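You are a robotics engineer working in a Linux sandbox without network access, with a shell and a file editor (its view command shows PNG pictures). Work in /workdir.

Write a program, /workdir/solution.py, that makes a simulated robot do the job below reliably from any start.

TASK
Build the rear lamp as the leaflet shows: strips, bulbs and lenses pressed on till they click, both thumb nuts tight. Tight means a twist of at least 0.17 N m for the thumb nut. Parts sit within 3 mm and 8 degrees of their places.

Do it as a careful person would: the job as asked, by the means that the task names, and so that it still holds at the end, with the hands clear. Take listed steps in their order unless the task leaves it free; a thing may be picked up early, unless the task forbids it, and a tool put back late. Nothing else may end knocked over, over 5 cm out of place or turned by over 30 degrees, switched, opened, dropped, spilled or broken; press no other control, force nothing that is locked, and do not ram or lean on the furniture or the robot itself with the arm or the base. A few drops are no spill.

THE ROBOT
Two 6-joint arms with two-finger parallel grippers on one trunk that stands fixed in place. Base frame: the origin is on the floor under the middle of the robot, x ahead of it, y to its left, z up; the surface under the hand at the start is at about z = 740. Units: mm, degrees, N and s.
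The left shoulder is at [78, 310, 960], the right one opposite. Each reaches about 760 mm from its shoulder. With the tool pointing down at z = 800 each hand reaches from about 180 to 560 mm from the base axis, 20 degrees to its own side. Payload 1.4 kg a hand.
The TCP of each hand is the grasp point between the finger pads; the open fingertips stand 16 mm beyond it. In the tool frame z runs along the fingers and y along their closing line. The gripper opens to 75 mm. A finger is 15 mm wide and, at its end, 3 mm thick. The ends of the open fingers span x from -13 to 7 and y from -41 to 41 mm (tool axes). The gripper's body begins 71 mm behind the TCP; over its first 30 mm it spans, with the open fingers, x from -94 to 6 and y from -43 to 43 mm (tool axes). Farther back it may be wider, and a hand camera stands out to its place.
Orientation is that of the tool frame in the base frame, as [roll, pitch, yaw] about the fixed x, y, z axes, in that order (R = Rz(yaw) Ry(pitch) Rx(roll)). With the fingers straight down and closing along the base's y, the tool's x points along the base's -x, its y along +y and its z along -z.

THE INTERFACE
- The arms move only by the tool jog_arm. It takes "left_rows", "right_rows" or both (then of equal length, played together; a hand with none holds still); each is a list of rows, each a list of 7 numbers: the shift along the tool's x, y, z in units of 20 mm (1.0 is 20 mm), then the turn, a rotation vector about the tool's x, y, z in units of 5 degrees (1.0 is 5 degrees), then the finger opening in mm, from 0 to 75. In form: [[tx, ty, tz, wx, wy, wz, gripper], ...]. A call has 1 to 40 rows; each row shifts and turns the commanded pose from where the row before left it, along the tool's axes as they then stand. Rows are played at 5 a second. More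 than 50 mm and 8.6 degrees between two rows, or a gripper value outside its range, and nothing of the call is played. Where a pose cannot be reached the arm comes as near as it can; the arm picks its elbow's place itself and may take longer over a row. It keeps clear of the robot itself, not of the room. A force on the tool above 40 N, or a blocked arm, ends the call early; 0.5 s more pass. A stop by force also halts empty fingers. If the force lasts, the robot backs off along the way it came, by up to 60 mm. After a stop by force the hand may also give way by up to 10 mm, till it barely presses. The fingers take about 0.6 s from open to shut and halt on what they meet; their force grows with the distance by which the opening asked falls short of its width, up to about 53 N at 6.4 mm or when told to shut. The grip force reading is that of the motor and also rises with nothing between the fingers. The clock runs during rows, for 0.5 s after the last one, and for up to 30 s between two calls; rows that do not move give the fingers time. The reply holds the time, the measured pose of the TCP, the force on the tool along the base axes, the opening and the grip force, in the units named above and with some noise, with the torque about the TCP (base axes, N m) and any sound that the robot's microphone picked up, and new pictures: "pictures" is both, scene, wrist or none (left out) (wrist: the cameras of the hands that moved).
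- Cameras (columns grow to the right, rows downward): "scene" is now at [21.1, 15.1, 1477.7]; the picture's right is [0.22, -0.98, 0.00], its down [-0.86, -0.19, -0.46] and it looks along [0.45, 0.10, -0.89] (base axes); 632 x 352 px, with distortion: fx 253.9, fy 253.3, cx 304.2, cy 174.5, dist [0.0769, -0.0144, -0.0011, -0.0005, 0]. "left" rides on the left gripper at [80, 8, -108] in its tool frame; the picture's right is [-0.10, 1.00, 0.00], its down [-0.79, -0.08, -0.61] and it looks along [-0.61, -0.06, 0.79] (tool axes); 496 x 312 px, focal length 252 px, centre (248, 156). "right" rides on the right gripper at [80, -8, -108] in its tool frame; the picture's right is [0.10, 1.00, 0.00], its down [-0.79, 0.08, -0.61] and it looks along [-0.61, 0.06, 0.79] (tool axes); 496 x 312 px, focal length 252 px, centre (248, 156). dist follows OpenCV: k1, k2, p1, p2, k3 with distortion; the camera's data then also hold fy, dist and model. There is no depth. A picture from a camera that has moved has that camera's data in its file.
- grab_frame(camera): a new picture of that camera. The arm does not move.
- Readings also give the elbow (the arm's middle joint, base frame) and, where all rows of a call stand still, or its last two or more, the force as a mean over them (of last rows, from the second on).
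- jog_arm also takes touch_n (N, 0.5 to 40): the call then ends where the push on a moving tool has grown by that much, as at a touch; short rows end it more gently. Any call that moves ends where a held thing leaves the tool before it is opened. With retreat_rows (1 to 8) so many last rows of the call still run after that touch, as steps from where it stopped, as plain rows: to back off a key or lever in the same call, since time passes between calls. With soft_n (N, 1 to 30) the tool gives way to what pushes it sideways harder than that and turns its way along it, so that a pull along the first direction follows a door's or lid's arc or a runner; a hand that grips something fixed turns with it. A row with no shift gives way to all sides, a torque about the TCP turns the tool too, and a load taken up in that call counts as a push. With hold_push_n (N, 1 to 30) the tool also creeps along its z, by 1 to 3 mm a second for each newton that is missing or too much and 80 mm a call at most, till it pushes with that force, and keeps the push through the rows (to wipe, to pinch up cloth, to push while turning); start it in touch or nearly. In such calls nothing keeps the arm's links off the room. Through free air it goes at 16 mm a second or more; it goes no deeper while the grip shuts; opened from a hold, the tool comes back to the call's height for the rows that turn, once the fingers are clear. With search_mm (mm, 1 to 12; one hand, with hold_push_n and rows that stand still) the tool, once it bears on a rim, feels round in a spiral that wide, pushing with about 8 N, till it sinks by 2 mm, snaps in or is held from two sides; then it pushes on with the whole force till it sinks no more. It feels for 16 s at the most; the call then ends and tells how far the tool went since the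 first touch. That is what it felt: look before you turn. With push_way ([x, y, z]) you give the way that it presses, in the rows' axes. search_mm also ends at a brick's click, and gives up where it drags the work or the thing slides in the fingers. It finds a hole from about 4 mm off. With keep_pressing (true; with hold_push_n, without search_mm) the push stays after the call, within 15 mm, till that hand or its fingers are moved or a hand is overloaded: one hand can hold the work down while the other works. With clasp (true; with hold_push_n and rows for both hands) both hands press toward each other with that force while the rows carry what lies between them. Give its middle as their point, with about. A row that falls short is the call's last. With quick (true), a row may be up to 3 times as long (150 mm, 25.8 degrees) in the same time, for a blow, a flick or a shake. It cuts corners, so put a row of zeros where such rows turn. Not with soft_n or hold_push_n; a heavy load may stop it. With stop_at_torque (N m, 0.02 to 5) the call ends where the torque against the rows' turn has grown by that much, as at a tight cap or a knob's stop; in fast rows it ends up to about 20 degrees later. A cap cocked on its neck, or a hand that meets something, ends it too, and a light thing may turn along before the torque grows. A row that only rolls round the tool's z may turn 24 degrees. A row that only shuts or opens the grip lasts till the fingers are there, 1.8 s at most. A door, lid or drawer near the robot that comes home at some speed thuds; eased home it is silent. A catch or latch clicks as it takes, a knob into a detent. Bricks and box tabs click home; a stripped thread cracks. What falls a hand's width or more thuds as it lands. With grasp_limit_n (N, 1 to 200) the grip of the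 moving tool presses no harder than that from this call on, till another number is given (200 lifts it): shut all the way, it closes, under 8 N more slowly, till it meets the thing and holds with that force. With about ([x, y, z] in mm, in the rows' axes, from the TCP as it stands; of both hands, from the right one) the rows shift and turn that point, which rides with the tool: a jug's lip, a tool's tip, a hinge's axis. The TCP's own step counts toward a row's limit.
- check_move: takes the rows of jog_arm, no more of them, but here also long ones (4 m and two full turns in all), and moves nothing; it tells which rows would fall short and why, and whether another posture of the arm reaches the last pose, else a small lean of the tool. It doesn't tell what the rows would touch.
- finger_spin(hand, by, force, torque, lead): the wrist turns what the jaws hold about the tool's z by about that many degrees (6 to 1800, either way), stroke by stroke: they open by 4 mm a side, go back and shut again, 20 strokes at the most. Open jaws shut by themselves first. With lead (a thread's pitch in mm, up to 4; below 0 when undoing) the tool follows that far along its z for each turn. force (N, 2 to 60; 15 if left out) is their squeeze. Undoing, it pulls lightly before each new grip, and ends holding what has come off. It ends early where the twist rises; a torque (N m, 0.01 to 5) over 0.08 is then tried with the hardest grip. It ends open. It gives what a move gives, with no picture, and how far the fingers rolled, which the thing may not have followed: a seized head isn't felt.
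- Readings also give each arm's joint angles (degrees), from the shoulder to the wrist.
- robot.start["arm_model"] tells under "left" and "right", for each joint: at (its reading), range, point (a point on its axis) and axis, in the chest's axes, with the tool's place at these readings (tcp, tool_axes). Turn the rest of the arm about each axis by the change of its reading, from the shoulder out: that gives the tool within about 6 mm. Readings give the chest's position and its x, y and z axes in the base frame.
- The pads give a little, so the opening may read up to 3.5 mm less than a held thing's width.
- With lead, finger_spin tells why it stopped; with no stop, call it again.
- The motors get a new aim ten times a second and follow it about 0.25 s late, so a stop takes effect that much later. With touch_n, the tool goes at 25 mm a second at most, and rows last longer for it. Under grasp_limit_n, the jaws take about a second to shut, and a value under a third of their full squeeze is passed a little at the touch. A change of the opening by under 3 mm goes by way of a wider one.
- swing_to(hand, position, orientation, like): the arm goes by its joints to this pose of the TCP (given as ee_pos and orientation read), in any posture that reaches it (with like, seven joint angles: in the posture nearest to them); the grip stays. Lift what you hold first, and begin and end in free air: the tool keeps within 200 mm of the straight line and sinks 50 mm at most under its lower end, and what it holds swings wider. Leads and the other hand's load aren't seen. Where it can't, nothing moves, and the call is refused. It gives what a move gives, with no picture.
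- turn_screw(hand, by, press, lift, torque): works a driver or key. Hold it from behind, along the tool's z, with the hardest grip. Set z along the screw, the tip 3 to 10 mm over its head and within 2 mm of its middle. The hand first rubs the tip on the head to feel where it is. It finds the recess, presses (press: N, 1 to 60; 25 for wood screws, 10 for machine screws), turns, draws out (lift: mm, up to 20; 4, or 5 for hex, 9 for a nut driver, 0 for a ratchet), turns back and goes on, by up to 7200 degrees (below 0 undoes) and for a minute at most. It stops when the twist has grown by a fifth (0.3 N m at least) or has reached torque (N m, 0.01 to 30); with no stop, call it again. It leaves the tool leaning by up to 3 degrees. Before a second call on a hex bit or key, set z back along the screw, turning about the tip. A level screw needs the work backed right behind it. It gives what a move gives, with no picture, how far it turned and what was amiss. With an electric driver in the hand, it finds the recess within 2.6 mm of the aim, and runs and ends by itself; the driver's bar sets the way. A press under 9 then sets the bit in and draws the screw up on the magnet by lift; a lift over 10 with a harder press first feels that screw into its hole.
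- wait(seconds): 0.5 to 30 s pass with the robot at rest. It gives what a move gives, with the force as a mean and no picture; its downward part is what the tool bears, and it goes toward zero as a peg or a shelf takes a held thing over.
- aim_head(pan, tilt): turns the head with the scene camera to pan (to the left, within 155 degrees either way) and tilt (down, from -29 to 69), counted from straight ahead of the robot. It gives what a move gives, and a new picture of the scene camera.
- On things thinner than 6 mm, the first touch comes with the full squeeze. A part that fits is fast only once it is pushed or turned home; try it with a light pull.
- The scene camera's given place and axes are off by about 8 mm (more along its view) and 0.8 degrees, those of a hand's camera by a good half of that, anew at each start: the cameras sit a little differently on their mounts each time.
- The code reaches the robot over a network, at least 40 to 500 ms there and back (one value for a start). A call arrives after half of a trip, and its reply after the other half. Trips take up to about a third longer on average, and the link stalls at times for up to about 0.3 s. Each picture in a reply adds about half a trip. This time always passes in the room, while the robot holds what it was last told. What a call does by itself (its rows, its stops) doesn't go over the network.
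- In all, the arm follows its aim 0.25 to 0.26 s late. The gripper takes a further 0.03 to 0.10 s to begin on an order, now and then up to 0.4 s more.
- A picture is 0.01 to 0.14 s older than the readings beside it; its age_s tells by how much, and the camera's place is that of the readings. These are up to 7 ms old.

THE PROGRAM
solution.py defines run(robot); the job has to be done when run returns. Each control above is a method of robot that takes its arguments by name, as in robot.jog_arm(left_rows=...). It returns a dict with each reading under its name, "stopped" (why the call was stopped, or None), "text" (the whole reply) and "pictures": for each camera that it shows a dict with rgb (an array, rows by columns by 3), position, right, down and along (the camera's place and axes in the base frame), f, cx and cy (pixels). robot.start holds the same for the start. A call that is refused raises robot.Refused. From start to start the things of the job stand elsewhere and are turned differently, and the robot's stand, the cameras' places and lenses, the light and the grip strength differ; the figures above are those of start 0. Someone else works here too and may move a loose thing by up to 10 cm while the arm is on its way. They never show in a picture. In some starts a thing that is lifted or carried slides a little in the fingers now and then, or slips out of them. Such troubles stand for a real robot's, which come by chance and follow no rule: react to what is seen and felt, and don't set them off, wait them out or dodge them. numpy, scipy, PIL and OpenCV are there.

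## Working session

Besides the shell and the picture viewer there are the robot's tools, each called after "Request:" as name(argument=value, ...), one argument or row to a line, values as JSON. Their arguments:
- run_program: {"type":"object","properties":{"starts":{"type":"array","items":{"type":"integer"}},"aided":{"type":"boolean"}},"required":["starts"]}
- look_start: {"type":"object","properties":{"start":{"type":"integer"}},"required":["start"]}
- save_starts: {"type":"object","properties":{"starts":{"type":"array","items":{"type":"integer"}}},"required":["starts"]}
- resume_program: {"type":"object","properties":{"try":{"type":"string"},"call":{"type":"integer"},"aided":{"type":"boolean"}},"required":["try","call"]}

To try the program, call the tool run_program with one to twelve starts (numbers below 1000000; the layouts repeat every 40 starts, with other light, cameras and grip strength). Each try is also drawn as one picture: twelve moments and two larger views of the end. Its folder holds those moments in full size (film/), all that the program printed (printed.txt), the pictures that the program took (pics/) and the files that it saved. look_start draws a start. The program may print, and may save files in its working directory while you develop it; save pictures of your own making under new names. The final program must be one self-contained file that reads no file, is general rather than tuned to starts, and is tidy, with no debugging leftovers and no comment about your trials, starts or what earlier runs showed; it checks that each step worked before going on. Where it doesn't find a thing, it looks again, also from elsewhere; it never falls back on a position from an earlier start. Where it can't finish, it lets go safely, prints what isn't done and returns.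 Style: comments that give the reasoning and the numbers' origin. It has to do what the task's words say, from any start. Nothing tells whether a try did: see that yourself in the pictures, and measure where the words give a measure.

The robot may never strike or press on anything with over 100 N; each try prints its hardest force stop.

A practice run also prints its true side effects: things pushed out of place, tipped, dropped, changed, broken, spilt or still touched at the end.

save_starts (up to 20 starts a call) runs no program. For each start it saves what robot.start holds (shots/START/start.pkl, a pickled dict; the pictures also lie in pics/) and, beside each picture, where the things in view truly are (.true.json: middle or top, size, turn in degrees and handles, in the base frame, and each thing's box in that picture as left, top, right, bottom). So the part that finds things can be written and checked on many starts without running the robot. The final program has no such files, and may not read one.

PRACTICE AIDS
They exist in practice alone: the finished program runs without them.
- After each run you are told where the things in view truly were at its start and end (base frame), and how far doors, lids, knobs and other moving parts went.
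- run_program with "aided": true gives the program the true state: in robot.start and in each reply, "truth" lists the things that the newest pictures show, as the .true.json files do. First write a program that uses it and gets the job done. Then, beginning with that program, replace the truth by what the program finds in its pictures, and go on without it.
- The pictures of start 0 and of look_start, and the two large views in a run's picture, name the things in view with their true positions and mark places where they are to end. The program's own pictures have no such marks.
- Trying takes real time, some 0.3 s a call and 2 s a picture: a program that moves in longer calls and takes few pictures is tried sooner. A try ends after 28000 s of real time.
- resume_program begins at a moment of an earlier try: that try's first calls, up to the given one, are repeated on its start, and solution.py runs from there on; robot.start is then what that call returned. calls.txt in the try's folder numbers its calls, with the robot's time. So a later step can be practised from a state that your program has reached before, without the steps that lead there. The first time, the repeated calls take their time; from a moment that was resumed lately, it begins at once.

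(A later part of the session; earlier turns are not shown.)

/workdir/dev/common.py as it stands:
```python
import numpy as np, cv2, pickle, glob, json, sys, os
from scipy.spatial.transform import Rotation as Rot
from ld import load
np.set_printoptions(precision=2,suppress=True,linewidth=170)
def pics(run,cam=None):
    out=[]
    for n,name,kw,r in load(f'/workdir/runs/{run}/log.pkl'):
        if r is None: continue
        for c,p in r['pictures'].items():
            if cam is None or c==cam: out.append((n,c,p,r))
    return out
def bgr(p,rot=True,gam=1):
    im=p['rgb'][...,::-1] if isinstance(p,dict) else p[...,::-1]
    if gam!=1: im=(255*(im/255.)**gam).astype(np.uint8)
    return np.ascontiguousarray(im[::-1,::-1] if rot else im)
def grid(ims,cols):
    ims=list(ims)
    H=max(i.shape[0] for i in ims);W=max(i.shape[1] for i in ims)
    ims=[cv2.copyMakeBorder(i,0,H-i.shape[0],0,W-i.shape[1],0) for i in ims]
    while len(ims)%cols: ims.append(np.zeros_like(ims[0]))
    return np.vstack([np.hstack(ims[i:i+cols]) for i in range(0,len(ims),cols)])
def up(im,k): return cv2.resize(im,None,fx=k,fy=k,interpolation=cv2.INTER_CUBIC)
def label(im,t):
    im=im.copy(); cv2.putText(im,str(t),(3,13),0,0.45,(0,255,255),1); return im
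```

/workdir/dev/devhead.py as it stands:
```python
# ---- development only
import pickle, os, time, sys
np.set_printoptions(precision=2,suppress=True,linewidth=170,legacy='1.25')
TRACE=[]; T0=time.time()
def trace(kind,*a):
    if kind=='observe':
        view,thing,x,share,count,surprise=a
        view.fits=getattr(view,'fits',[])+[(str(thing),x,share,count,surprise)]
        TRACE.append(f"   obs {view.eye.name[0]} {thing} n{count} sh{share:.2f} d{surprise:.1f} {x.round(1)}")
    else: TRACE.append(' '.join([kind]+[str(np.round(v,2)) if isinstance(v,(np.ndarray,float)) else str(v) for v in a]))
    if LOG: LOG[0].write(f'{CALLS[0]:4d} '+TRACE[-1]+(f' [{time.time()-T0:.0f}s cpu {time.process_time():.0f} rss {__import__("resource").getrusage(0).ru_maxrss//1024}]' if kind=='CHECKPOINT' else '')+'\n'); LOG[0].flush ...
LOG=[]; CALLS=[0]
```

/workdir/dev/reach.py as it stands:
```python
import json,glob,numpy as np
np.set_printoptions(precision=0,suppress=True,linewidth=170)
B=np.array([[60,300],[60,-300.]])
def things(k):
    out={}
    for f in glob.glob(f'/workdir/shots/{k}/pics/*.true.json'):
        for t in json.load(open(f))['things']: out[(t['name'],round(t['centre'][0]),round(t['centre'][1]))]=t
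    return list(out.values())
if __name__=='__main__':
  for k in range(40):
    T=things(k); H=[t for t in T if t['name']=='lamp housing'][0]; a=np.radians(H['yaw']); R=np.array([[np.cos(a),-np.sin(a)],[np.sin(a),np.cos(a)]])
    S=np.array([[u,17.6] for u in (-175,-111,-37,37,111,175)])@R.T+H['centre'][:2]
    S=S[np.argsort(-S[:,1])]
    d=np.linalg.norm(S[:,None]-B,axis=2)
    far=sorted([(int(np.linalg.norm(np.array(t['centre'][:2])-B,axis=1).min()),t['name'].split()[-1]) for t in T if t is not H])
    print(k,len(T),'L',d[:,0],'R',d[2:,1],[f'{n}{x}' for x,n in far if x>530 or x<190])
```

```bash
cd /workdir; cat src/75_search* src/80_job*; cat exp/base.py; cat dev/build.py
```

```text
# ---------------------------------------------------------------- finding things

def covers(camera, places):
    """Which places a hand camera shows with room around them, clear of shut fingers and the plate."""
    x, y, z = put(inv(camera), places).T
    ray = camera[:3, 3] - places
    passes = places + ray * (PLATE[:, 2].max() - TABLE) / ray[:, 2:]
    return (well_seen(camera, places, Hand.RANGE - 25) & (abs(x) < .8 * z) & (y > -.48 * z)
            & ((y < -.2 * z) | (abs(x) > .3 * z)) & (abs(passes[:, :2]) > PLATE.max(0)[:2] + 10).any(1))


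class Search:
    def head_view(self, pan):
        view = View(self.link.call("aim_head", pan=float(pan), tilt=62)["pictures"]["scene"])
        robot = [PLATE] + [lump for arm in self.arms for lump in arm_lumps(arm.sign, arm.q)]
        view.paint(view.free, [put(inv(view.given), lump) for lump in robot], 0, 2)
        self.world.develop(view, self.head)
        return view

    def overview(self):
        """Finds housing, table and leaflet with the head's camera."""
        world, shape = self.world, SHAPES["housing", None]
        first = self.link.reply["head pan, tilt"][0]
        for pan in first + np.array([0, 35, -35, 70, -70]):
            view = self.head_view(pan)
            score, T = world.search(view, shape, pose(470 * along(pan) + TABLE * UP), 340, 14,
                                    range(0, 180, 10), world.unhidden(view, None))
            if score > .5:
                break
        else:
            raise Trouble("the housing isn't in sight")
        view = self.head_view(heading(T[:3, 3]))
        free = world.unhidden(view, None)
        score, T = world.search(view, shape, T, 24, 3, np.r_[-8:9:2, 172:189:2], free)
        world.housing = world.add("housing", None, T)
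        world.observe(view, world.housing, free, T, least=.3)
        # The table lies about as the housing does; its y axis points away from the robot.
        yaw = heading(T[:3, 3]) - 90
        T = pose(T[:3, 3], (0, 0, yaw + wrap(heading(T[:3, 0]) - yaw, 180)))
        # Within an arm's reach, the housing is in the table's near half.
        table, T = world.search(view, SHAPES["table", None], T @ pose((0, 130, 0)), 200, 15, range(-12, 13, 3), free)
        world.table = world.add("table", None, T)
        world.observe(view, world.table, free, least=.3)
        world.develop(view, self.head)
        leaflet, T = world.search(view, SHAPES["leaflet", None], world.table.T, 300, 10, range(-12, 13, 3), free)
        world.leaflet = world.add("leaflet", None, T)
        world.observe(view, world.leaflet, free, least=.1)
        world.discover(view, "bezel", None)
        trace("overview", score, table, leaflet, [(t.T[:2, 3], heading(t.T[:3, 0])) for t in world.things])

    def calibrate(self, arm):
        """Finds the camera's place on the gripper, then the arm's errors from views of the housing."""
        world, housing = self.world, self.world.housing
        self.take_turn(arm)
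        views = []
        for opening in (75, 45, 15):    # against the light wall and leaflet the dark fingers show best
            arm.travel(arm.polar(20, 300, 1150, 0, 55), opening, look=True)
            views.append(arm.view())
        arm.mount, share = arm.find_mount(views)
        trace("mount", arm.mount[:3, 3], share)
        way = housing.T[:3, 3] - shoulder(arm.sign)
        azimuth, radius = heading(way), norm(way[:2])
        for aside, short, z, turn, tilt in ((0, 80, 920, 0, 0), (0, 60, 870, 45, 10), (0, 60, 870, -45, 10),
                                            (15 * arm.sign, 120, 880, 0, 25)):
            # Closer to the arm's foot, a slanting hand would meet it.
            T = arm.polar(azimuth + aside, np.clip(radius - short, 200 + 5 * tilt, 400), z, turn, tilt)
            arm.travel(arm.near(T), 15, look=True)
            view = arm.view()
            doubt = world.doubt(view, housing)
            if doubt[:2].max() > 8:
                free = world.unhidden(view, housing, [])
                _, T = world.search(view, housing.shape, housing.T, min(4 * doubt[:2].max() + 6, 70), 3,
                                    np.arange(-4, 5) * max(.7 * doubt[5], 1), free)
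                world.observe(view, housing, free, T)
            else:
                world.scan(view, thorough=True)
        trace("errors", arm.error[:9])

    def places(self):
        """Where on the table a part could lie within the arms' reach."""
        world = self.world
        places = put(world.table.T, grid(*(np.arange(12 - half, half, 25) for half in TABLE_HALF), [0]))
        reach = np.min([norm((places - shoulder(arm.sign))[:, :2], axis=1) for arm in self.arms], 0)
        x, y, _ = put(inv(world.leaflet.T), places).T
        return places[(reach < 780) & ((y < 0) | (abs(x) > LEAFLET_HALF[0]))
                      & (distance(world.housing, places + 3 * UP) > 0)]

    def survey(self, arm, places, done, least):
        """Looks these places over, each time from where most of what is still unseen shows.

        It ends when done() or when no view is left that is worth least places.
        """
        self.surveys += 1       # each one looks from somewhat other points
        poses = [arm.polar(azimuth + 4 * (self.surveys % 4), radius, z, turn, tilt) for azimuth, radius, z, turn, tilt in
                 product(range(-105, 121, 15), (240, 330, 420, 490), (930, 870), (-90, -50, 0, 50, 90), (0, 20))]
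        sights = np.array([covers(T @ arm.mount, places) for T in poses])
        worth = np.ones(len(places))
        while not done():
            doubtful = sum(norm(places - thing.T[:3, 3], axis=1) < 25 for thing in self.world.loose() if thing.belief < 2)
            gains = sights @ (worth + 30 * doubtful * worth)
            order = (-gains / [800 + apart(T, arm.pose) for T in poses]).argsort()
            room = Room(self.world, arm, alone=True)
            best = next((i for i in order if gains[i] >= least and arm.slack(poses[i]) > 5
                         and room.clearance(arm.aim(poses[i]), 15) > 30), None)
            if best is None:
                return
            worth[sights[best]] *= .2
            sights[best] = False
            self.take_turn(arm)
            arm.travel(poses[best], 15, look=True)
            self.world.scan(arm.view(), thorough=True)
            trace("surveyed", gains[best], poses[best][:3, 3])

    def missing(self):
        """The sorts of parts of which too few have been seen twice."""
        things = [(thing.kind, thing.colour) for thing in self.world.things if thing.belief >= 2 or thing.on]
        return [sort for sort, (number, _, _) in EVIDENT.items() if things.count(sort) < number and sort[0] != "rack"]

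    def take_stock(self):
        """Calibrates each arm and lets it look over its side of the table."""
        places = self.places()
        reach = [norm(places - shoulder(arm.sign), axis=1) for arm in self.arms]
        for arm, own, other in zip(self.arms, reach, reach[::-1]):
            self.calibrate(arm)
            self.survey(arm, places[own < other + 40], lambda: not self.missing(), 25)
        for arm in self.arms[::-1]:
            self.survey(arm, places, lambda: not self.missing(), 6)

    def find(self, kind, colour, seat):
        """A loose part of this sort; if none is known, it is sought, first near where one went missing."""
        world = self.world

        def known():
            return [thing for thing in world.loose() if (thing.kind, thing.colour) == (kind, colour)]

        def done():
            return world.count(kind, colour) >= EVIDENT[kind, colour][0]

        places = self.places()
        if not done() and (kind, colour) in world.last_seen:
            spot = world.last_seen.pop((kind, colour))
            for arm in sorted(self.arms, key=lambda arm: norm(spot - shoulder(arm.sign))):
                self.survey(arm, places[norm(places - spot, axis=1) < 140], done, 4)
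        for arm in self.arms:
            self.survey(arm, places, known, 3)
        if not known():
            raise Trouble(f"no {colour or 'more'} {kind} is to be seen")
        return min(known(), key=lambda thing: (thing.belief < 2, apart(thing.T, world.housing.T @ seat)))


# ---------------------------------------------------------------- the job

def on_housing(place, height=0.):
    return pose((*place, DECK + height))


# The leaflet's steps in their order: kind, colour, and the seat in the housing's frame.
# The bezel rests on the lenses' flanges, the nuts on the bezel.
STEPS = ([("strip", None, on_housing(place)) for place in FRAMES]
         + [("cup", None, on_housing(place)) for place in SOCKETS]
         + [(kind, colour, on_housing(place)) for kind in ("bulb", "lens") for place, colour in zip(SOCKETS, LIGHTS)]
         + [("bezel", None, on_housing((0, SOCKETS[0][1]), 3.2))]
         + [("nut", None, on_housing(place, 11.8)) for place in STUDS])
THREAD = 6      # a nut slides onto its stud till it is this far above its seat


class Job(Handling, Tightening, Search):
    def __init__(self, robot):
        self.link, self.world, self.head = Link(robot), World(), Head()
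        self.world.filter.add(self.head, Head.SIGMAS)
        self.arms = left, right = [Arm(name, self.link, self.world) for name in ("left", "right")]
        left.other, right.other = right, left
        self.steps = list(STEPS)    # what is still to do
        self.idle = {}
        self.surveys = 0

    def free_hands(self):
        """After a trouble: sets down what a hand still holds, and draws the fingers back from the work."""
        for arm in self.arms:
            if arm.held:
                part = arm.held
                arm.line(arm.near(raised(arm.pose, 25)), mm=8)
                planner = Planner(self.world, self.arms, part)
                self.set_down(arm, planner.relay([(0, arm, inv(part.T))], self.world.housing.T, planner.holds)[2])
            elif arm.pose[2, 3] < TABLE + 100:
                arm.play([], arm.asked or arm.opening + 12, still=3)
                arm.line(arm.near(backed(arm.pose, 50)), mm=10)

    def persist(self, action, *arguments, tries=7):
        """Does a step, anew after each trouble."""
        for left in reversed(range(tries)):
            try:
                self.free_hands() if left < tries - 1 else None
                return action(*arguments)
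            except Trouble as trouble:
                print(f"{trouble}{'; trying again' if left else ''}")
                trace("TROUBLE", trouble)
                if not left:
                    raise

    def fit(self, kind, colour, seat):
        part = self.find(kind, colour, seat)
        self.insert(*self.bring(part, seat))
        return part

    def build(self):
        if not self.world.housing:
            for arm in self.arms:
                arm.play(between(arm.sign, arm.q, arm.aim(arm.home), 45, 8))
            self.overview()
            self.persist(self.take_stock)
            trace('things', [(str(t), t.belief, t.T[:3, 3].round().tolist()) for t in self.world.loose()], self.missing())
            checkpoint(self, "begun")
        while self.steps:
            kind, colour, seat = self.steps[0]
            part = self.persist(self.fit, kind, colour, raised(seat, THREAD * (kind == "nut")))
            if kind == "nut":
                self.persist(self.tighten, part, seat, bool(self.idle) or not ALTERNATE(self), tries=3)
                if len(self.idle) == 2 and ALTERNATE(self):
                    self.persist(self.tighten, next(iter(self.idle)), STEPS[-2][2], True, tries=3)
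            self.steps.pop(0)
            checkpoint(self, f"{part} on")

    def withdraw(self):
        self.free_hands()
        for arm in self.arms:
            arm.travel(arm.home)


def run(robot):
    job = getjob(robot)
    try:
        job.build()
        probe(job)
    except Trouble as trouble:
        print(f"Giving up: {trouble}.")
    try:
        job.persist(job.withdraw, tries=3)
    except Trouble:
        print("The hands couldn't be drawn clear.")
    if job.steps:
        print("Not done:", ", ".join(f"{colour} {kind}" if colour else kind for kind, colour, _ in job.steps))
    else:
        print("The lamp is built.")
def getjob(robot):
    robot=Logged(robot)
    if 'RESUME' in globals():
        job=restore(RESUME,Link(robot))
        job.steps=list(STEPS)[len([t for t in job.world.things if t.on is job.world.housing]):]
    else: job=Job(robot)
    if 'ONLY' in globals(): job.steps=[STEPS[i] for i in ONLY]
    return job
SEATS=[(k,c,raised(s,6*(k=='nut'))) for k,c,s in STEPS]
def ALTERNATE(job): return int(job.world.housing.slots[0]+abs(job.link.robot.start['left_ee_pos'][0])*10)%3!=0
def probe(job):
    trace('PROBE',ALTERNATE(job),job.link.clicks,job.link.pops); checkpoint(job,'built')
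    if job.link.clicks-job.link.pops>=10: return
    for lens in [t for t in job.world.things if t.kind=='lens']:
        arm=min(job.arms,key=lambda a:stretch(lens.pose[:3,3],a)); job.take_turn(arm)
        top=tool_pose(put(lens.pose,(0,0,40+16)),heading(lens.pose[:3,3]-shoulder(arm.sign)))
        arm.travel(arm.near(raised(top,25)),0)
        for h in (2,-4,-10,-18,-6,25):
            arm.line(raised(top,h),mm=3,still=3,touching=True)
        trace('PROBE',str(lens),job.link.clicks,job.link.pops)
import sys,glob
parts=[open(f).read() for f in sorted(glob.glob('/workdir/src/[0-9]*.py'))]
extra=[open(f'/workdir/{f}').read() for f in ['dev/devhead.py','dev/devtail.py']+[a for a in sys.argv[1:] if a.endswith('.py')]]
sets='\n'.join(a for a in sys.argv[1:] if '=' in a)
src=''.join(parts)+'\n'+'\n'.join(extra)+'\n'+sets+'\n'
compile(src,'solution.py','exec'); open('/workdir/solution.py','w').write(src); print('built',src.count('\n'))
```

```bash
cd /workdir; cat dev/devhead.py dev/devtail.py; cat dev/t52.py; cat dev/t54.py dev/t55.py; cat dev/t58.py; cat dev/ed.py; cat dev/ev.sh dev/tr.sh; cat exp/e13.py
```

```text
# ---- development only
import pickle, os, time, sys
np.set_printoptions(precision=2,suppress=True,linewidth=170,legacy='1.25')
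TRACE=[]; T0=time.time()
def trace(kind,*a):
    if kind=='observe':
        view,thing,x,share,count,surprise=a
        view.fits=getattr(view,'fits',[])+[(str(thing),x,share,count,surprise)]
        TRACE.append(f"   obs {view.eye.name[0]} {thing} n{count} sh{share:.2f} d{surprise:.1f} {x.round(1)}")
    else: TRACE.append(' '.join([kind]+[str(np.round(v,2)) if isinstance(v,(np.ndarray,float)) else str(v) for v in a]))
    if LOG: LOG[0].write(f'{CALLS[0]:4d} '+TRACE[-1]+(f' [{time.time()-T0:.0f}s cpu {time.process_time():.0f} rss {__import__("resource").getrusage(0).ru_maxrss//1024}]' if kind=='CHECKPOINT' else '')+'\n'); LOG[0].flush()
LOG=[]; CALLS=[0]
# ---- development only: logging and checkpoints
class Logged:
    def __init__(s,robot):
        s._r=robot; s.start=robot.start; s.Refused=robot.Refused
        s._f=open('log.pkl','wb'); s._put('start',{},robot.start); LOG.append(open('trace.txt','w'))
    def _put(s,name,kw,r):
        pickle.dump((CALLS[0],name,kw,r),s._f); s._f.flush()
    def __getattr__(s,name):
        fn=getattr(s._r,name)
        def call(**kw):
            r=fn(**kw); CALLS[0]+=1; s._put(name,kw,r)
            odd=[l for l in r['text'].split('\n') if not l.startswith(('left_','right_','chest','head','t:','stops so far','hardest press')) and 'allow a turn' not in l]
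            side='right' if 'right_rows' in kw or kw.get('hand')=='right' else 'left'
            opts={k:(round(v,2) if isinstance(v,float) else v) for k,v in kw.items() if not k.endswith('rows') and k!='pictures'}
            trace(f"{name} {side[0]} {len(kw.get(side+'_rows',[]))} {opts or ''} t={r.get('t')} p={r.get(side+'_ee_pos')} F={r.get(side+'_mean force',r.get(side+'_force'))} Mz={(r.get(side+'_wrist_torque') or [0,0,0])[2]} o={r.get(side+'_opening')} g={r.get(side+'_grip_force')}",*odd)
            return r
        return call
class _P(pickle.Pickler):
    def persistent_id(s,o):
        if isinstance(o,type) and globals().get(o.__name__) is o: return ('c',o.__name__)
        if isinstance(o,Shape):
            for k,v in SHAPES.items():
                if v is o: return ('s',k)
        if isinstance(o,Link): return ('l',)
        if isinstance(o,View): return ('v',)
class _U(pickle.Unpickler):
    def persistent_load(s,p): return globals()[p[1]] if p[0]=='c' else SHAPES[p[1]] if p[0]=='s' else s.link if p[0]=='l' else None
def checkpoint(job,name=''):
    with open(f'ck_{CALLS[0]}.pkl','wb') as f: _P(f).dump(job)
    trace('CHECKPOINT',name)
def restore(path,link):
    with open(path,'rb') as f:
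        u=_U(f); u.link=link; CALLS[0]=int(path.split('_')[-1][:-4]); return u.load()
def true_pose(t):
    return pose((*t['centre'][:2],t['centre'][2]-t['size'][2]/2),(0,0,t['yaw']))
def compare(job,part,seat):
    """estimated against true pose of a held part, relative to its seat"""
    checkpoint(job,f'{part} over')
    tr=job.link.reply.get('truth') or []
    H=[t for t in tr if t['name']=='lamp housing']
    if H: job.trueH=pose((*H[0]['centre'][:2],TABLE),(0,0,H[0]['yaw']))
    if not hasattr(job,'trueH'): return
    H=job.trueH
    if abs(wrap(heading(H[:3,0])-heading(job.world.housing.T[:3,0])))>90: H=H@spin(180)
    E=inv(job.world.housing.T)@part.pose
    C=[inv(H)@true_pose(t) for t in tr if t['name'].endswith(part.kind)]
    if not C: return
    T=min(C,key=lambda T:norm(T[:3,3]-E[:3,3])); mid=put(E,(0,0,KINDS[part.kind].top/2))-UP*KINDS[part.kind].top/2
    if norm(T[:3,3]-E[:3,3])<20: trace('COMPARE',str(part),mid-T[:3,3],0. if part.round else wrap(heading(E[:3,0])-heading(T[:3,0]),180))
exec(open('/workdir/dev/off.py').read())
C=pickle.load(open('/workdir/dev/blades.pkl','rb'))
def mkview(rgb,focal,centre):
    return View(dict(rgb=rgb,f=focal[0],cx=centre[0]+.5,cy=centre[1]+.5,right=(1,0,0),down=(0,1,0),along=(0,0,1),position=(0,0,0)))
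def blade(view,inner,M,prior,colour):
    shape=SHAPES['bulb',colour]
    x,post,share,_=view.fit(shape,M,prior,inner,(3,2,2),start=view.sweep(shape,M,prior,inner)[0])
    if share>.45: M,prior=M@step(x),post+.15*prior
    prior=prior+np.diag([0,0,0,0,0,25]); shape=SHAPES['bladed',colour]; fits={}
    for turn in range(0,180,10):
        R=np.kron(np.eye(2),spin(turn)[:3,:3]); P=R.T@prior@R; N=M@spin(turn)
        fits[turn]=view.fit(shape,N,P,inner,(3,2,2),least=LEAST,start=view.sweep(shape,N,P,inner)[0])
    turn=max(fits,key=lambda t:fits[t][2])
    return M@spin(turn)@step(fits[turn][0]),fits[turn][2],share
rng=np.random.default_rng(0)
for LEAST in (3,1.5):
  E=[]
  for name,rgb,given,focal,centre,inner,mount,tool,T,colour,yaw in C:
    view=mkview(rgb,focal,centre); e=[]
    for k in range(3):
        T0=PINCH@step(rng.normal(size=6)*[1.5,.3,1.8,.3,1,2])@inv(PINCH)@T@spin(rng.uniform(0,180))
        M,sh,sh0=blade(view,inner,inv(mount)@T0,seen_from(T0,PINCH,[1.5,.3,1.8,.3,1,2]),colour)
        e.append(wrap(heading((tool@mount@M)[:3,0])-yaw,180))
    E+=e
    if max(map(abs,e))>4: print(name,colour,np.round(e),round(sh,2),round(sh0,2))
  print(LEAST,len(E),np.percentile(np.abs(E),[50,80,90,95]))
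# replays each pick of a run up to the first look over the seat, and compares the estimate with the truth
exec(open('/workdir/dev/off.py').read())
import re,os,collections
class Stop(Exception): pass
class Tape:
    class Refused(Exception): pass
    def __init__(s,R,n): s.R,s.n,s.start=R,n,R[n][2]
    def __getattr__(s,name):
        def call(**kw):
            s.n+=1
            if s.R[s.n][0]!=name or ('pictures' in kw)!=('pictures' in s.R[s.n][1]) or set(k for k in kw if 'rows' in k)!=set(k for k in s.R[s.n][1] if 'rows' in k): raise Stop('diverged')
            return s.R[s.n][2]
        return call
def checkpoint(*a): pass
_cmp=compare
def compare(job,part,seat):
    TRACE.clear(); _cmp(job,part,seat); job.result=part; raise Stop('ok')
def episodes(runs,kinds):
    for d in sorted(g for r in runs for g in glob.glob(f'/workdir/runs/{r:03d}_*')):
        L=open(d+'/trace.txt').read().split('\n'); R=None
        ck=[(int(l.split()[0]),l.split('CHECKPOINT')[1].split('[')[0].strip()) for l in L if 'CHECKPOINT' in l]
        done=0
        for (n,a),(m,b) in zip(ck,ck[1:]):
            if not a.endswith('over'):
                if b.endswith('over') and b.split()[-2] in kinds and m-n<12:
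                    R=R or replies(d); yield d,R,n,done
                done+=1
def evaluate(runs,kinds,variants):
    out=collections.defaultdict(list)
    for d,R,n,done in episodes(runs,kinds):
        row=[]; memo={}
        for name,setup in variants.items():
            setup(); tape=Tape(R,n); job=restore(f'{d}/ck_{n}.pkl',Link(tape))
            job.steps=list(STEPS)[done:]; kind,colour,seat=job.steps[0]
            try: job.fit(kind,colour,raised(seat,6*(kind=='nut')))
            except (Stop,Trouble,KeyError) as e:
                t=[x for x in TRACE if x.startswith('COMPARE')]
                if str(e)!='ok' or not t: break
                e=np.array(t[0].split('[')[1].split(']')[0].split(),float); arm=[a for a in job.arms if a.held][0]
                u=(inv(job.world.housing.T)@arm.pose)[:3,0]*(1,1,0); u/=norm(u)
                row.append((e@u,e@np.cross(UP,u),e[2]))
        else:
            out[kind].append((180-lean(arm.pose),np.array(row),d[-3:]+f':{n}'))
    for kind,v in out.items():
        for lo,hi in ((0,15),(15,60)):
            A=np.array([r for t,r,_ in v if lo<=t<hi])
            if len(A):
                for i,name in enumerate(variants): print(kind,lo,len(A),name.ljust(8),'mean',A[:,i].mean(0),'rms',np.sqrt((A[:,i]**2).mean(0)),'max',norm(A[:,i,:2],axis=1).max().round(1))
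    return out
exec(open('/workdir/dev/t54.py').read())
look0=Handling.look; carry0=Handling.carry
def blind(self,arm,part):
    if part.on is arm: self.world.locate(arm.view())
    else: look0(self,arm,part)
def mk(vert,grow):
    def carry(self,arm,part,T,hold):
        frame=inv(arm.pose)@pose((T@hold@PINCH)[:3,3],(0,0,heading(arm.pose[:3,1])-90))
        T=inv(arm.pose)@T; T[1,3]-=put(T@hold,PINCH[:3,3])[1]; arm.held=part
        self.rest(part,arm,T,seen_from(T,frame,[1.5,.3,vert,.3,1,1]))
    def look(self,arm,part):
        view, world = arm.view(), self.world
        world.locate(view)
        sliding = seen_from(part.T, PINCH, [1, .1, 1, .2, 2.5, 1])
        world.filter.loosen(part.slots, grow ** 2 * sliding)
        return world.observe(view, part, view.inner, least=.45)
    def f(): Handling.look=look; Handling.carry=carry
    return f
def A(): Handling.look=look0; Handling.carry=carry0
def B(): Handling.look=blind; Handling.carry=carry0
evaluate([33],sys.argv[1:],{'now':A,'blind':B,'v.5':mk(.5,.1)})
src=open('/workdir/dev/t57.py').read(); exec(src[:src.index('S=np.array')])
G=np.array([x[1] for x in X]); sg=np.array([x[0] for x in X])
Lk=np.array([link_balls(chain(s,joints(s,g)))[:,:3] for s,g in zip(sg,G)])
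def box(P,c,h):
    o=abs(P-c)-h; return norm(np.maximum(o,0),axis=-1)+np.minimum(o.max(-1),0)
def parts(p):
    b=p[:16].reshape(4,4); b=np.vstack([b,b*(1,-1,1,1)]); P=np.einsum('nij,kj->nki',G[:,:3,:3],b[:,:3])+G[:,None,:3,3]
    P=np.concatenate([P,Lk[:,:7]],1); r=np.r_[b[:,3],p[16],np.full(6,p[17])]
    plate=box(P,np.array([0,0,p[18]]),np.array([148,p[19],p[20]]))-r
    Q=P[:,:8].copy(); Q[...,1]*=sg[:,None]
    foot=norm(np.stack([np.maximum(norm(Q[...,:2]-(60,300),axis=-1)-p[21],0),np.maximum(Q[...,2]-p[22],0),np.maximum(880-Q[...,2],0)],-1),axis=-1)-r[:8]
    return plate,foot
def f(p): a,b=parts(p); return np.minimum(a.min(1),b.min(1))
p0=np.r_[-10,36,-87,30, -78,36,-87,30, 80,0,-115,20, -44,10,-130,50, 50,45, 880,405,12, 45,1000.]
def loss(p,s): z=f(p)/s; return np.log1p(np.logaddexp(0,np.where(y,z,-z))).mean()+2e-6*((p-p0)**2).sum()
p=p0
for s in (8,4,2): p=minimize(loss,p,args=(s,),method='BFGS',options=dict(maxiter=120)).x
z=f(p); print(p[:16].reshape(4,4).round(),p[16:].round(),loss(p,2))
print('blocked but predicted free by',np.sort(z[y])[::-1][:25].round(),'free but predicted blocked',np.sort(z[~y])[:25].round())
a,b=parts(p); print(np.bincount(np.c_[a,b].argmin(1)[y]))
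for i in np.argsort(-z*y)[:8]: print(sg[i],G[i][:3,3].round(),round(180-lean(G[i])),joints(sg[i],G[i]).round())
best=p; rng=np.random.default_rng(0)
for k in range(7):
    q=best+rng.normal(size=len(p))*8
    for s in (4,2): q=minimize(loss,q,args=(s,),method='BFGS',options=dict(maxiter=80)).x
    if loss(q,2)<loss(best,2): best=q
p=best; z=f(p); print(p[:16].reshape(4,4).round(),p[16:].round(),loss(p,2))
print('blocked but predicted free by',np.sort(z[y])[::-1][:15].round(),'free but predicted blocked',np.sort(z[~y])[:15].round())
a,b=parts(p); print(np.bincount(np.c_[a,b].argmin(1)[y]))
ev=[(-1,[46,27,126,28,47,-89]),(1,[50,24,129,14,52,-69]),(1,[-45,-25,146,42,90,-14]),(1,[61,11,140,-12,91,0]),(1,[76,62,50,34,90,0]),(-1,[63,48,84,29,54,-60]),(1,[26,7,145,30,51,-99]),(-1,[76,33,85,56,84,-38])]
sg=np.array([e[0] for e in ev]); G=np.array([forward(s,np.array(q,float)) for s,q in ev]); Lk=np.array([link_balls(chain(s,np.array(q,float)))[:,:3] for s,q in ev]); print(f(p).round())
def sub(f,a,b,n=1):
    f='/workdir/src/'+f if '/' not in f else f
    s=open(f).read(); assert s.count(a)>=1,(f,a); open(f,'w').write(s.replace(a,b,n))
def cut(f,a,b,new):
    """replace from the text a up to (not including) the text b"""
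    f='/workdir/src/'+f if '/' not in f else f
    s=open(f).read(); i=s.index(a); j=s.index(b,i) if b else len(s); open(f,'w').write(s[:i]+new+s[j:])
#!/bin/bash
# ev.sh RUN START FROM TO : the events of a run on one line
awk -v a=${3:-0} -v b=${4:-9999} '$1>=a && $1<=b' runs/$(printf %03d $1)_start$2/trace.txt | grep -E "TROUBLE|plan|CHECKPOINT|heard" | sed -E 's/jog_arm.*heard:/~/; s/CHECKPOINT/CK/; s/\[[0-9]*s cpu.*//; s/stopped in.*//; s/\.[0-9]*//g; s/ +/ /g; s/ 7[34][0-9] ?\]/]/g' | awk '{printf "%s;", $0} END {print ""}' | cut -c1-${W:-1500}
#!/bin/bash
# tr.sh RUN START FROM TO [grep pattern]
awk -v a=$3 -v b=$4 '$1>=a && $1<=b' runs/$(printf %03d $1)_start$2/trace.txt | grep -E "${5:-.}" | sed -E 's/ (Mz|g)=[-0-9.]+//g; s/jog_arm //; s/ +/ /g' | cut -c1-${W:-200}
def poke(job,arm,point,most,stepmm=3):
    top=tool_pose(point+16*UP,heading(point-shoulder(arm.sign)))
    arm.travel(arm.near(raised(top,25)),0)
    arm.line(raised(top,3),mm=8,still=3); h=3; out=[]
    while arm.push<most and h>-25:
        h-=stepmm; c,p=job.link.clicks,job.link.pops
        arm.line(raised(top,h),mm=1.6,still=3,touching=True)
        out.append(f"{arm.pose[2,3]-top[2,3]:.1f}/{arm.push:.0f}"+'S'*(job.link.clicks-c)+'P'*(job.link.pops-p))
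    c,p=job.link.clicks,job.link.pops
    arm.line(raised(top,25),mm=4,touching=True)
    print(' '.join(out),'S'*(job.link.clicks-c)+'P'*(job.link.pops-p))
def run(robot):
    job=getjob(robot); arm=job.arms[0]
    for lens in [t for t in job.world.things if t.kind=='lens']:
        poke(job,arm,put(lens.pose,(0,0,40)),24,4)
    checkpoint(job,'poked')
    job.build()
    print(job.link.clicks,job.link.pops)
def ALTERNATE(job): return True
```

```bash
cd /workdir; ls runs | tail -40; cat dev/st.py; cat dev/mock.py; cat dev/off.py; cat dev/t43.py; df -h /workdir | tail -1; nproc; free -g
```

```text
018_start0
019_start0
020_start0
021_start0
022_start0
023_start0
024_start0
025_start0
026_start0
027_start0
028_start0
029_start123
029_start124
029_start127
029_start130
029_start139
029_start145
029_start147
029_start148
029_start156
029_start159
030_start127
031_start0
031_start127
031_start130
032_start124
032_start127
033_start123
033_start124
033_start127
033_start130
033_start139
033_start145
033_start147
033_start148
033_start156
033_start46
034_start130
035_start130
036_start0
# st.py RUN : how insertions went, by kind: first lower (L), felt true (F), felt false (f)
import sys,glob,re,collections
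S=collections.defaultdict(list)
for run in sys.argv[1:]:
  for d in sorted(glob.glob(f'/workdir/runs/{int(run):03d}_*')):
    cur=None; seq=''; err=''
    for l in open(d+'/trace.txt'):
        m=re.search(r'CHECKPOINT (?:\w+ )?(\w+) over',l)
        if m: cur=m.group(1); seq+='o'; first=l.split()[0] if seq=='o' else first
        if 'COMPARE' in l and not err: err=re.sub(r'\s+',' ',l.split('COMPARE')[1].split('[')[1]).strip()
        if ' felt ' in l: seq+='F' if 'True' in l else 'f'
        if ' seated' in l or ("doesn't go in" in l):
            S[cur].append((seq+('' if 'seated' in l else '!'),d.split('start')[1]+':'+first,err)); seq=''; err=''
for k,v in S.items():
    print(k,dict(collections.Counter(s for s,_,_ in v)))
    print('   ',' | '.join(f'{w} {s} [{e}' for s,w,e in v if s!='o' and (k!='lens' or '!' not in s))[:900])
# a world from the saved truth, and arms that are where they are told
from off import *
from reach import things
NAMES={'lamp housing':('housing',None),'reflector cup':('cup',None),'bezel':('bezel',None),'thumb nut':('nut',None),'reflex strip':('strip',None),'clear lens':('lens','white')}
def sort_of(n):
    if n in NAMES: return NAMES[n]
    c,k=n.split()[0],n.split()[-1]
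    return (k,c) if k in('bulb','lens') else None
class FakeRobot:
    start={'text':'','pictures':{}}
def setq(arm,q,o=40):
    from scipy.spatial.transform import Rotation
    T=forward(arm.sign,q); r=arm.link.reply
    r[arm.name+'_ee_pos']=T[:3,3]; r[arm.name+'_orientation']=Rotation.from_matrix(T[:3,:3]).as_euler('xyz',degrees=True); r[arm.name+'_opening']=o
def mock(k):
    R=FakeRobot(); R.start={'text':'','pictures':{}}
    for n,s in(('left',1),('right',-1)):
        R.start.update({n+'_ee_pos':[300,300*s,960],n+'_orientation':[180,0,180],n+'_opening':40})
    job=Job(R); w=job.world
    for a in job.arms: setq(a,a.aim(a.home)); a.sent=a.q
    T=things(k); H=[t for t in T if t['name']=='lamp housing'][0]
    w.housing=w.add('housing',None,pose((*H['centre'][:2],TABLE),(0,0,H['yaw'])))
    L=pickle.load(open('/workdir/dev/layouts.pkl','rb'))[k]
    w.table=w.add('table',None,L['table']); w.table.T[2,3]=TABLE; w.table.T[:3,:3]=rot((0,0,heading(L['table'][:3,0]))); w.leaflet=w.add('leaflet',None,L['leaflet'])
    for t in T:
        s=sort_of(t['name'])
        if s and s[0]!='housing':
            P=true_pose(t); P[2,3]=TABLE+(6 if P[2,3]>744 else 0)
            if all(apart(P,o.T)>5 or o.kind!=s[0] for o in w.things): w.add(*s,P).belief=4
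    for a,b,P in L['more']:
        if w.count(a,b)<EVIDENT[a,b][0]: w.add(a,b,pose((*P[:2,3],TABLE),(0,0,heading(P[:3,0])))).belief=4
    return job
TABLE_OFF=(0,94,0)
if __name__=='__main__':
    j=job_at(rundir(23),288); w=j.world
    print(gap(w.housing.T,w.table.T),gap(w.housing.T,w.leaflet.T))
    for k in range(40):
        w=mock(k).world; print(k,len(w.loose()),[(s,w.count(*s)) for s in EVIDENT if w.count(*s)!=EVIDENT[s][0] and s[0]!='rack'],gap(w.table.T,w.leaflet.T)[[0,1,5]].round(),end=' | ')
# offline access to a run: the built solution.py, a checkpoint and the log
import sys; sys.path.insert(0,'/workdir/dev')
exec(compile(open('/workdir/solution.py').read(),'/workdir/solution.py','exec'))
from common import pics,bgr,up,label,load,json,glob
from common import grid as montage
def rundir(n,start=None): return sorted(glob.glob(f'/workdir/runs/{n:03d}_*' + (f'start{start}' if start is not None else '')))[0]
def replies(d): return {n:(name,kw,r) for n,name,kw,r in load(d+'/log.pkl')}
def job_at(d,n):
    class R: start=replies(d)[n][2]
    return restore(f'{d}/ck_{n}.pkl',Link(R))
def canvas(view,k=2,gam=.7): return up(bgr(view.rgb.astype(np.uint8),False,gam),k)
def dots(im,u,k=2,col=(0,255,0),r=12):
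    for p in np.clip(u,-50,2000): cv2.circle(im,tuple(np.round(((p+.5)*k-.5)*16).astype(int).tolist()),r,col,-1,cv2.LINE_AA,4)
    return im
def overlay(job,arm,r,things=None,k=2,crop=None):
    v=View(r['pictures'][arm.name]); job.link.reply=r; v.joints=arm.q; v.opening=arm.opening; v.eye=arm
    im=cv2.resize(canvas(v,1,.7),None,fx=k,fy=k,interpolation=cv2.INTER_CUBIC)
    for t in things or job.world.things:
        if t.kind in('table',): continue
        M=inv(arm.camera(v))@t.pose
        dots(im,v.outline(t.shape,M,v.free)[1],k,(0,255,0) if t.on is not arm else (255,255,0),int(6*k))
    if crop is not None:
        c=v.pixels(put(inv(arm.mount),(0,0,16))).round().astype(int); a,b=crop
        im=im[max(0,k*(c[1]-b)):k*(c[1]+b),max(0,k*(c[0]-a)):k*(c[0]+a)]
    return im
from mock import *
for k in map(int,sys.argv[1:]):
    job=mock(k); w=job.world; out=[]; t0=time.time()
    for kind,colour,seat in SEATS:
        c=[t for t in w.loose() if (t.kind,t.colour)==(kind,colour)]
        if not c:
            part=w.add(kind,colour,seat)
        else:
            goal=w.housing.T@seat; part=min(c,key=lambda t:apart(t.T,goal))
            p=Planner(w,job.arms,part); way=p.direct(part.pose,goal)
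            r=int(min(norm((part.T[:3,3]-shoulder(a.sign))[:2]) for a in job.arms))
            if way: out.append(f'{kind[:2]}{way[1].name[0].upper()}{180-lean(way[2]):.0f}')
            else:
                try:
                    if not p.holds(part.pose):
                        d=p.drag()
                        if not d: raise Trouble
                        out.append(f'{{{kind} {r} {d[0].name[0]} t{180-lean(d[1]):.0f} nip{(d[1]@NIP)[:3,3].round()} turn{gap(part.T,d[2])[5]:.0f} by{apart(d[2],d[3]):.0f}}}'); part.T=d[3]
                    if not p.direct(part.pose,goal): a,h,T=p.relay(p.holds(part.pose),goal,lambda T:p.direct(T,goal)); out.append(f'({kind[:2]}{r}{a.name[0].upper()}{180-lean(h):.0f})')
                except Trouble: out.append(f'<<{kind} {r} {len(p.holds(part.pose))}>>')
        part.on,part.T=w.housing,seat
        if kind=='nut':
            try: a,hs=job.stroke(part,raised(seat,-6)); out.append(f'[{a.name[0]}{len(hs)} {180-lean(hs[0]):.0f}]')
            except Trouble: out.append('<<stroke>>')
    print(k,' '.join(out),f'{time.time()-t0:.0f}s',flush=True)
/dev/vda        252G  5.4G   76G   7% /
2
               total        used        free      shared  buff/cache   available
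Mem:               3           0           3           0           0           3
Swap:              0           0           0
```

```bash
cd /workdir; cp -r src src_v1; python dev/st.py 33; for s in 130 145; do echo "== $s"; W=2500 dev/ev.sh 33 $s; done
```

```text
strip {'ofoF': 1, 'o': 14, 'of': 1, 'oF': 1}
    123:57 ofoF [ | 124:60 of [ | 139:76 oF [1.05 0.33 -3.55] 0.2
cup {'o': 24, 'ofofofof!': 1, 'oF': 3, 'ofoF': 3}
    127:99 ofofofof! [0.47 -0.95 1.21] 0.0 | 127:188 oF [0.21 -1.63 -0.14] 0.0 | 130:127 oF [1.34 -3.91 2.66] 0.0 | 145:151 ofoF [-0.53 -2.98 1.23] 0.0 | 156:170 oF [-0.47 -1.06 0.46] 0.0 | 46:90 ofoF [-1.06 3.05 0.04] 0.0 | 46:117 ofoF [-0.54 2.41 0.62] 0.0
bulb {'oF': 1, 'o': 25, 'ofo': 1, 'ofofofofofof!': 3}
    124:172 oF [0.2 1.63 0.72] 4.33 | 127:224 ofo [-0.16 -0.33 1.16] -11.12 | 127:271 ofofofofofof! [0.66 -0.65 1.64] -27.44 | 147:201 ofofofofofof! [-0.73 0.25 0.46] -17.12 | 46:227 ofofofofofof! [-1.36 -0.18 -3.26] -62.14
lens {'o': 15, 'ofofofof!': 24, 'ofofo': 1}
    145:503 ofofo [
bezel {'o': 2}
    
nut {'oF': 2, 'o': 1}
    127:441 oF [-1.35 -3.12 -1.62] 0.0 | 130:389 oF [
== 130
 35 CK begun ; 35 plan strip left direct 20 [499 655]; 44 CK strip over ; 47 ~ snap; 51 CK strip on ; 51 plan strip left direct 20 [ 330 -166]; 59 CK strip over ; 62 ~ snap; 66 CK strip on ; 66 plan cup left direct 0 [579 345]; 74 CK cup over ; 83 CK cup on ; 83 plan cup left direct 0 [524 543]; 91 CK cup over ; 100 CK cup on ; 100 plan cup left direct 0 [249 -31]; 108 CK cup over ; 118 CK cup on ; 118 plan cup right direct 30 [ 390 -309]; 127 CK cup over ; 136 CK cup on ; 136 plan orange bulb left direct 40 [ 548 -107]; 147 CK orange bulb over ; 152 ~ snap; 156 CK orange bulb on ; 156 plan red bulb left direct 30 [292 254]; 165 CK red bulb over ; 170 ~ snap;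 174 CK red bulb on ; 174 plan white bulb left direct 30 [344 204]; 183 CK white bulb over ; 187 ~ snap; 191 CK white bulb on ; 191 plan red bulb right direct 30 [322 120]; 206 plan red bulb left direct 30 [341 103]; 216 CK red bulb over ; 220 ~ snap; 224 CK red bulb on ; 224 plan orange lens left direct 0 [428 485]; 232 CK orange lens over ; 238 ~ snap; 242 CK orange lens on ; 242 plan red lens left direct 0 [260 629]; 250 CK red lens over ; 256 ~ snap; 260 CK red lens on ; 260 plan white lens left direct 0 [302 523]; 268 CK white lens over ; 274 ~ snap; 278 CK white lens on ; 278 plan red lens left direct 10 [389 677]; 286 CK red lens over ; 292 ~ snap; 296 CK red lens on ; 296 plan bezel left direct 0 [273 206]; 304 CK bezel over ; 320 CK bezel on ; 320 plan nut left direct 0 [538 185]; 328 CK nut over ; 381 CK nut on ; 381 plan nut left direct 20 [487 -16]; 389 CK nut over ; 434 ~ pop; 438 ~ pop, pop, pop ; 487 ~ snap, snap, snap, snap; 488 wait l 0 {'seconds': 0} t=1211 p=[454, 400, 798] F=[-2, -0, 1] Mz=0 o=22 g=39 heard: pop, pop, pop, pop; 517 ~ snap, snap, snap, snap; 518 wait l 0 {'seconds': 0} t=1252 p=[454, 400, 797] F=[-2, -0, 1] Mz=0 o=22 g=36 heard: pop, pop, pop, pop; 522 CK nut on ; 522 CK built ; 525 ~ snap; 526 ~ snap, snap, snap; 527 ~ pop, pop, pop; 532 ~ snap; 534 ~ snap, snap; 535 ~ pop, pop; 536 ~ pop; 539 ~ snap; 545 ~ snap;
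== 145
 33 CK begun ; 33 plan strip left direct 0 [330 67]; 42 CK strip over ; 45 ~ snap; 49 CK strip on ; 49 plan strip left drag 47 [505 784] [406 701]; 62 plan strip left direct 20 [412 705]; 70 CK strip over ; 73 ~ snap; 77 CK strip on ; 77 plan cup left direct 30 [561 622]; 85 CK cup over ; 94 CK cup on ; 94 plan cup left drag 56 [656 684] [556 601]; 108 plan cup left direct 30 [559 601]; 116 CK cup over ; 125 CK cup on ; 125 plan cup left direct 0 [391 -74]; 133 CK cup over ; 142 CK cup on ; 142 plan cup left direct 40 [ 559 -122]; 151 CK cup over ; 158 CK cup over ; 167 CK cup on ; 167 plan orange bulb left direct 30 [621 157]; 176 CK orange bulb over ; 181 ~ snap; 185 CK orange bulb on ; 185 plan red bulb left direct 30 [407 18]; 194 CK red bulb over ; 198 ~ snap; 202 CK red bulb on ; 202 plan white bulb left direct 30 [ 349 -199]; 211 CK white bulb over ; 216 ~ snap; 220 CK white bulb on ; 220 plan red bulb left direct 30 [267 -22]; 229 CK red bulb over ; 234 ~ snap; 238 CK red bulb on ; 238 plan orange lens left direct 20 [471 648]; 246 CK orange lens over ; 253 ~ snap; 257 CK orange lens on ; 257 plan red lens left direct 40 [655 526]; 266 CK red lens over ; 280 CK red lens over ; 294 CK red lens over ; 311 CK red lens over ; 327 TROUBLE the red lens doesn't go in; 329 ~ pop, pop; 336 plan red lens left direct 0 [319 51]; 344 CK red lens over ; 360 CK red lens over ; 376 CK red lens over ; 392 CK red lens over ; 408 TROUBLE the red lens doesn't go in; 416 plan red lens left direct 0 [314 51]; 424 CK red lens over ; 440 CK red lens over ; 456 CK red lens over ; 472 CK red lens over ; 487 TROUBLE the red lens doesn't go in; 495 plan red lens left direct 0 [314 50]; 503 CK red lens over ; 511 CK red lens over ; 519 ~ pop; 519 CK red lens over ; 521 ~ snap; 525 CK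 red lens on ; 525 plan white lens left direct 0 [302 583]; 533 CK white lens over ; 540 CK white lens over ; 546 CK white lens over ; 553 CK white lens over ; 559 TROUBLE the white lens doesn't go in; 567 plan white lens left direct 0 [320 44]; 575 CK white lens over ; 582 CK white lens over ; 589 CK white lens over ; 596 CK white lens over ; 602 TROUBLE the white lens doesn't go in; 610 plan white lens left direct 0 [315 49]; 618 CK white lens over ; 624 CK white lens over ; 631 CK white lens over ; 640 CK white lens over ; 646 TROUBLE the white lens doesn't go in; 654 plan white lens left direct 0 [315 47]; 662 CK white lens over ; 668 CK white lens over ; 675 CK white lens over ; 682 CK white 
```

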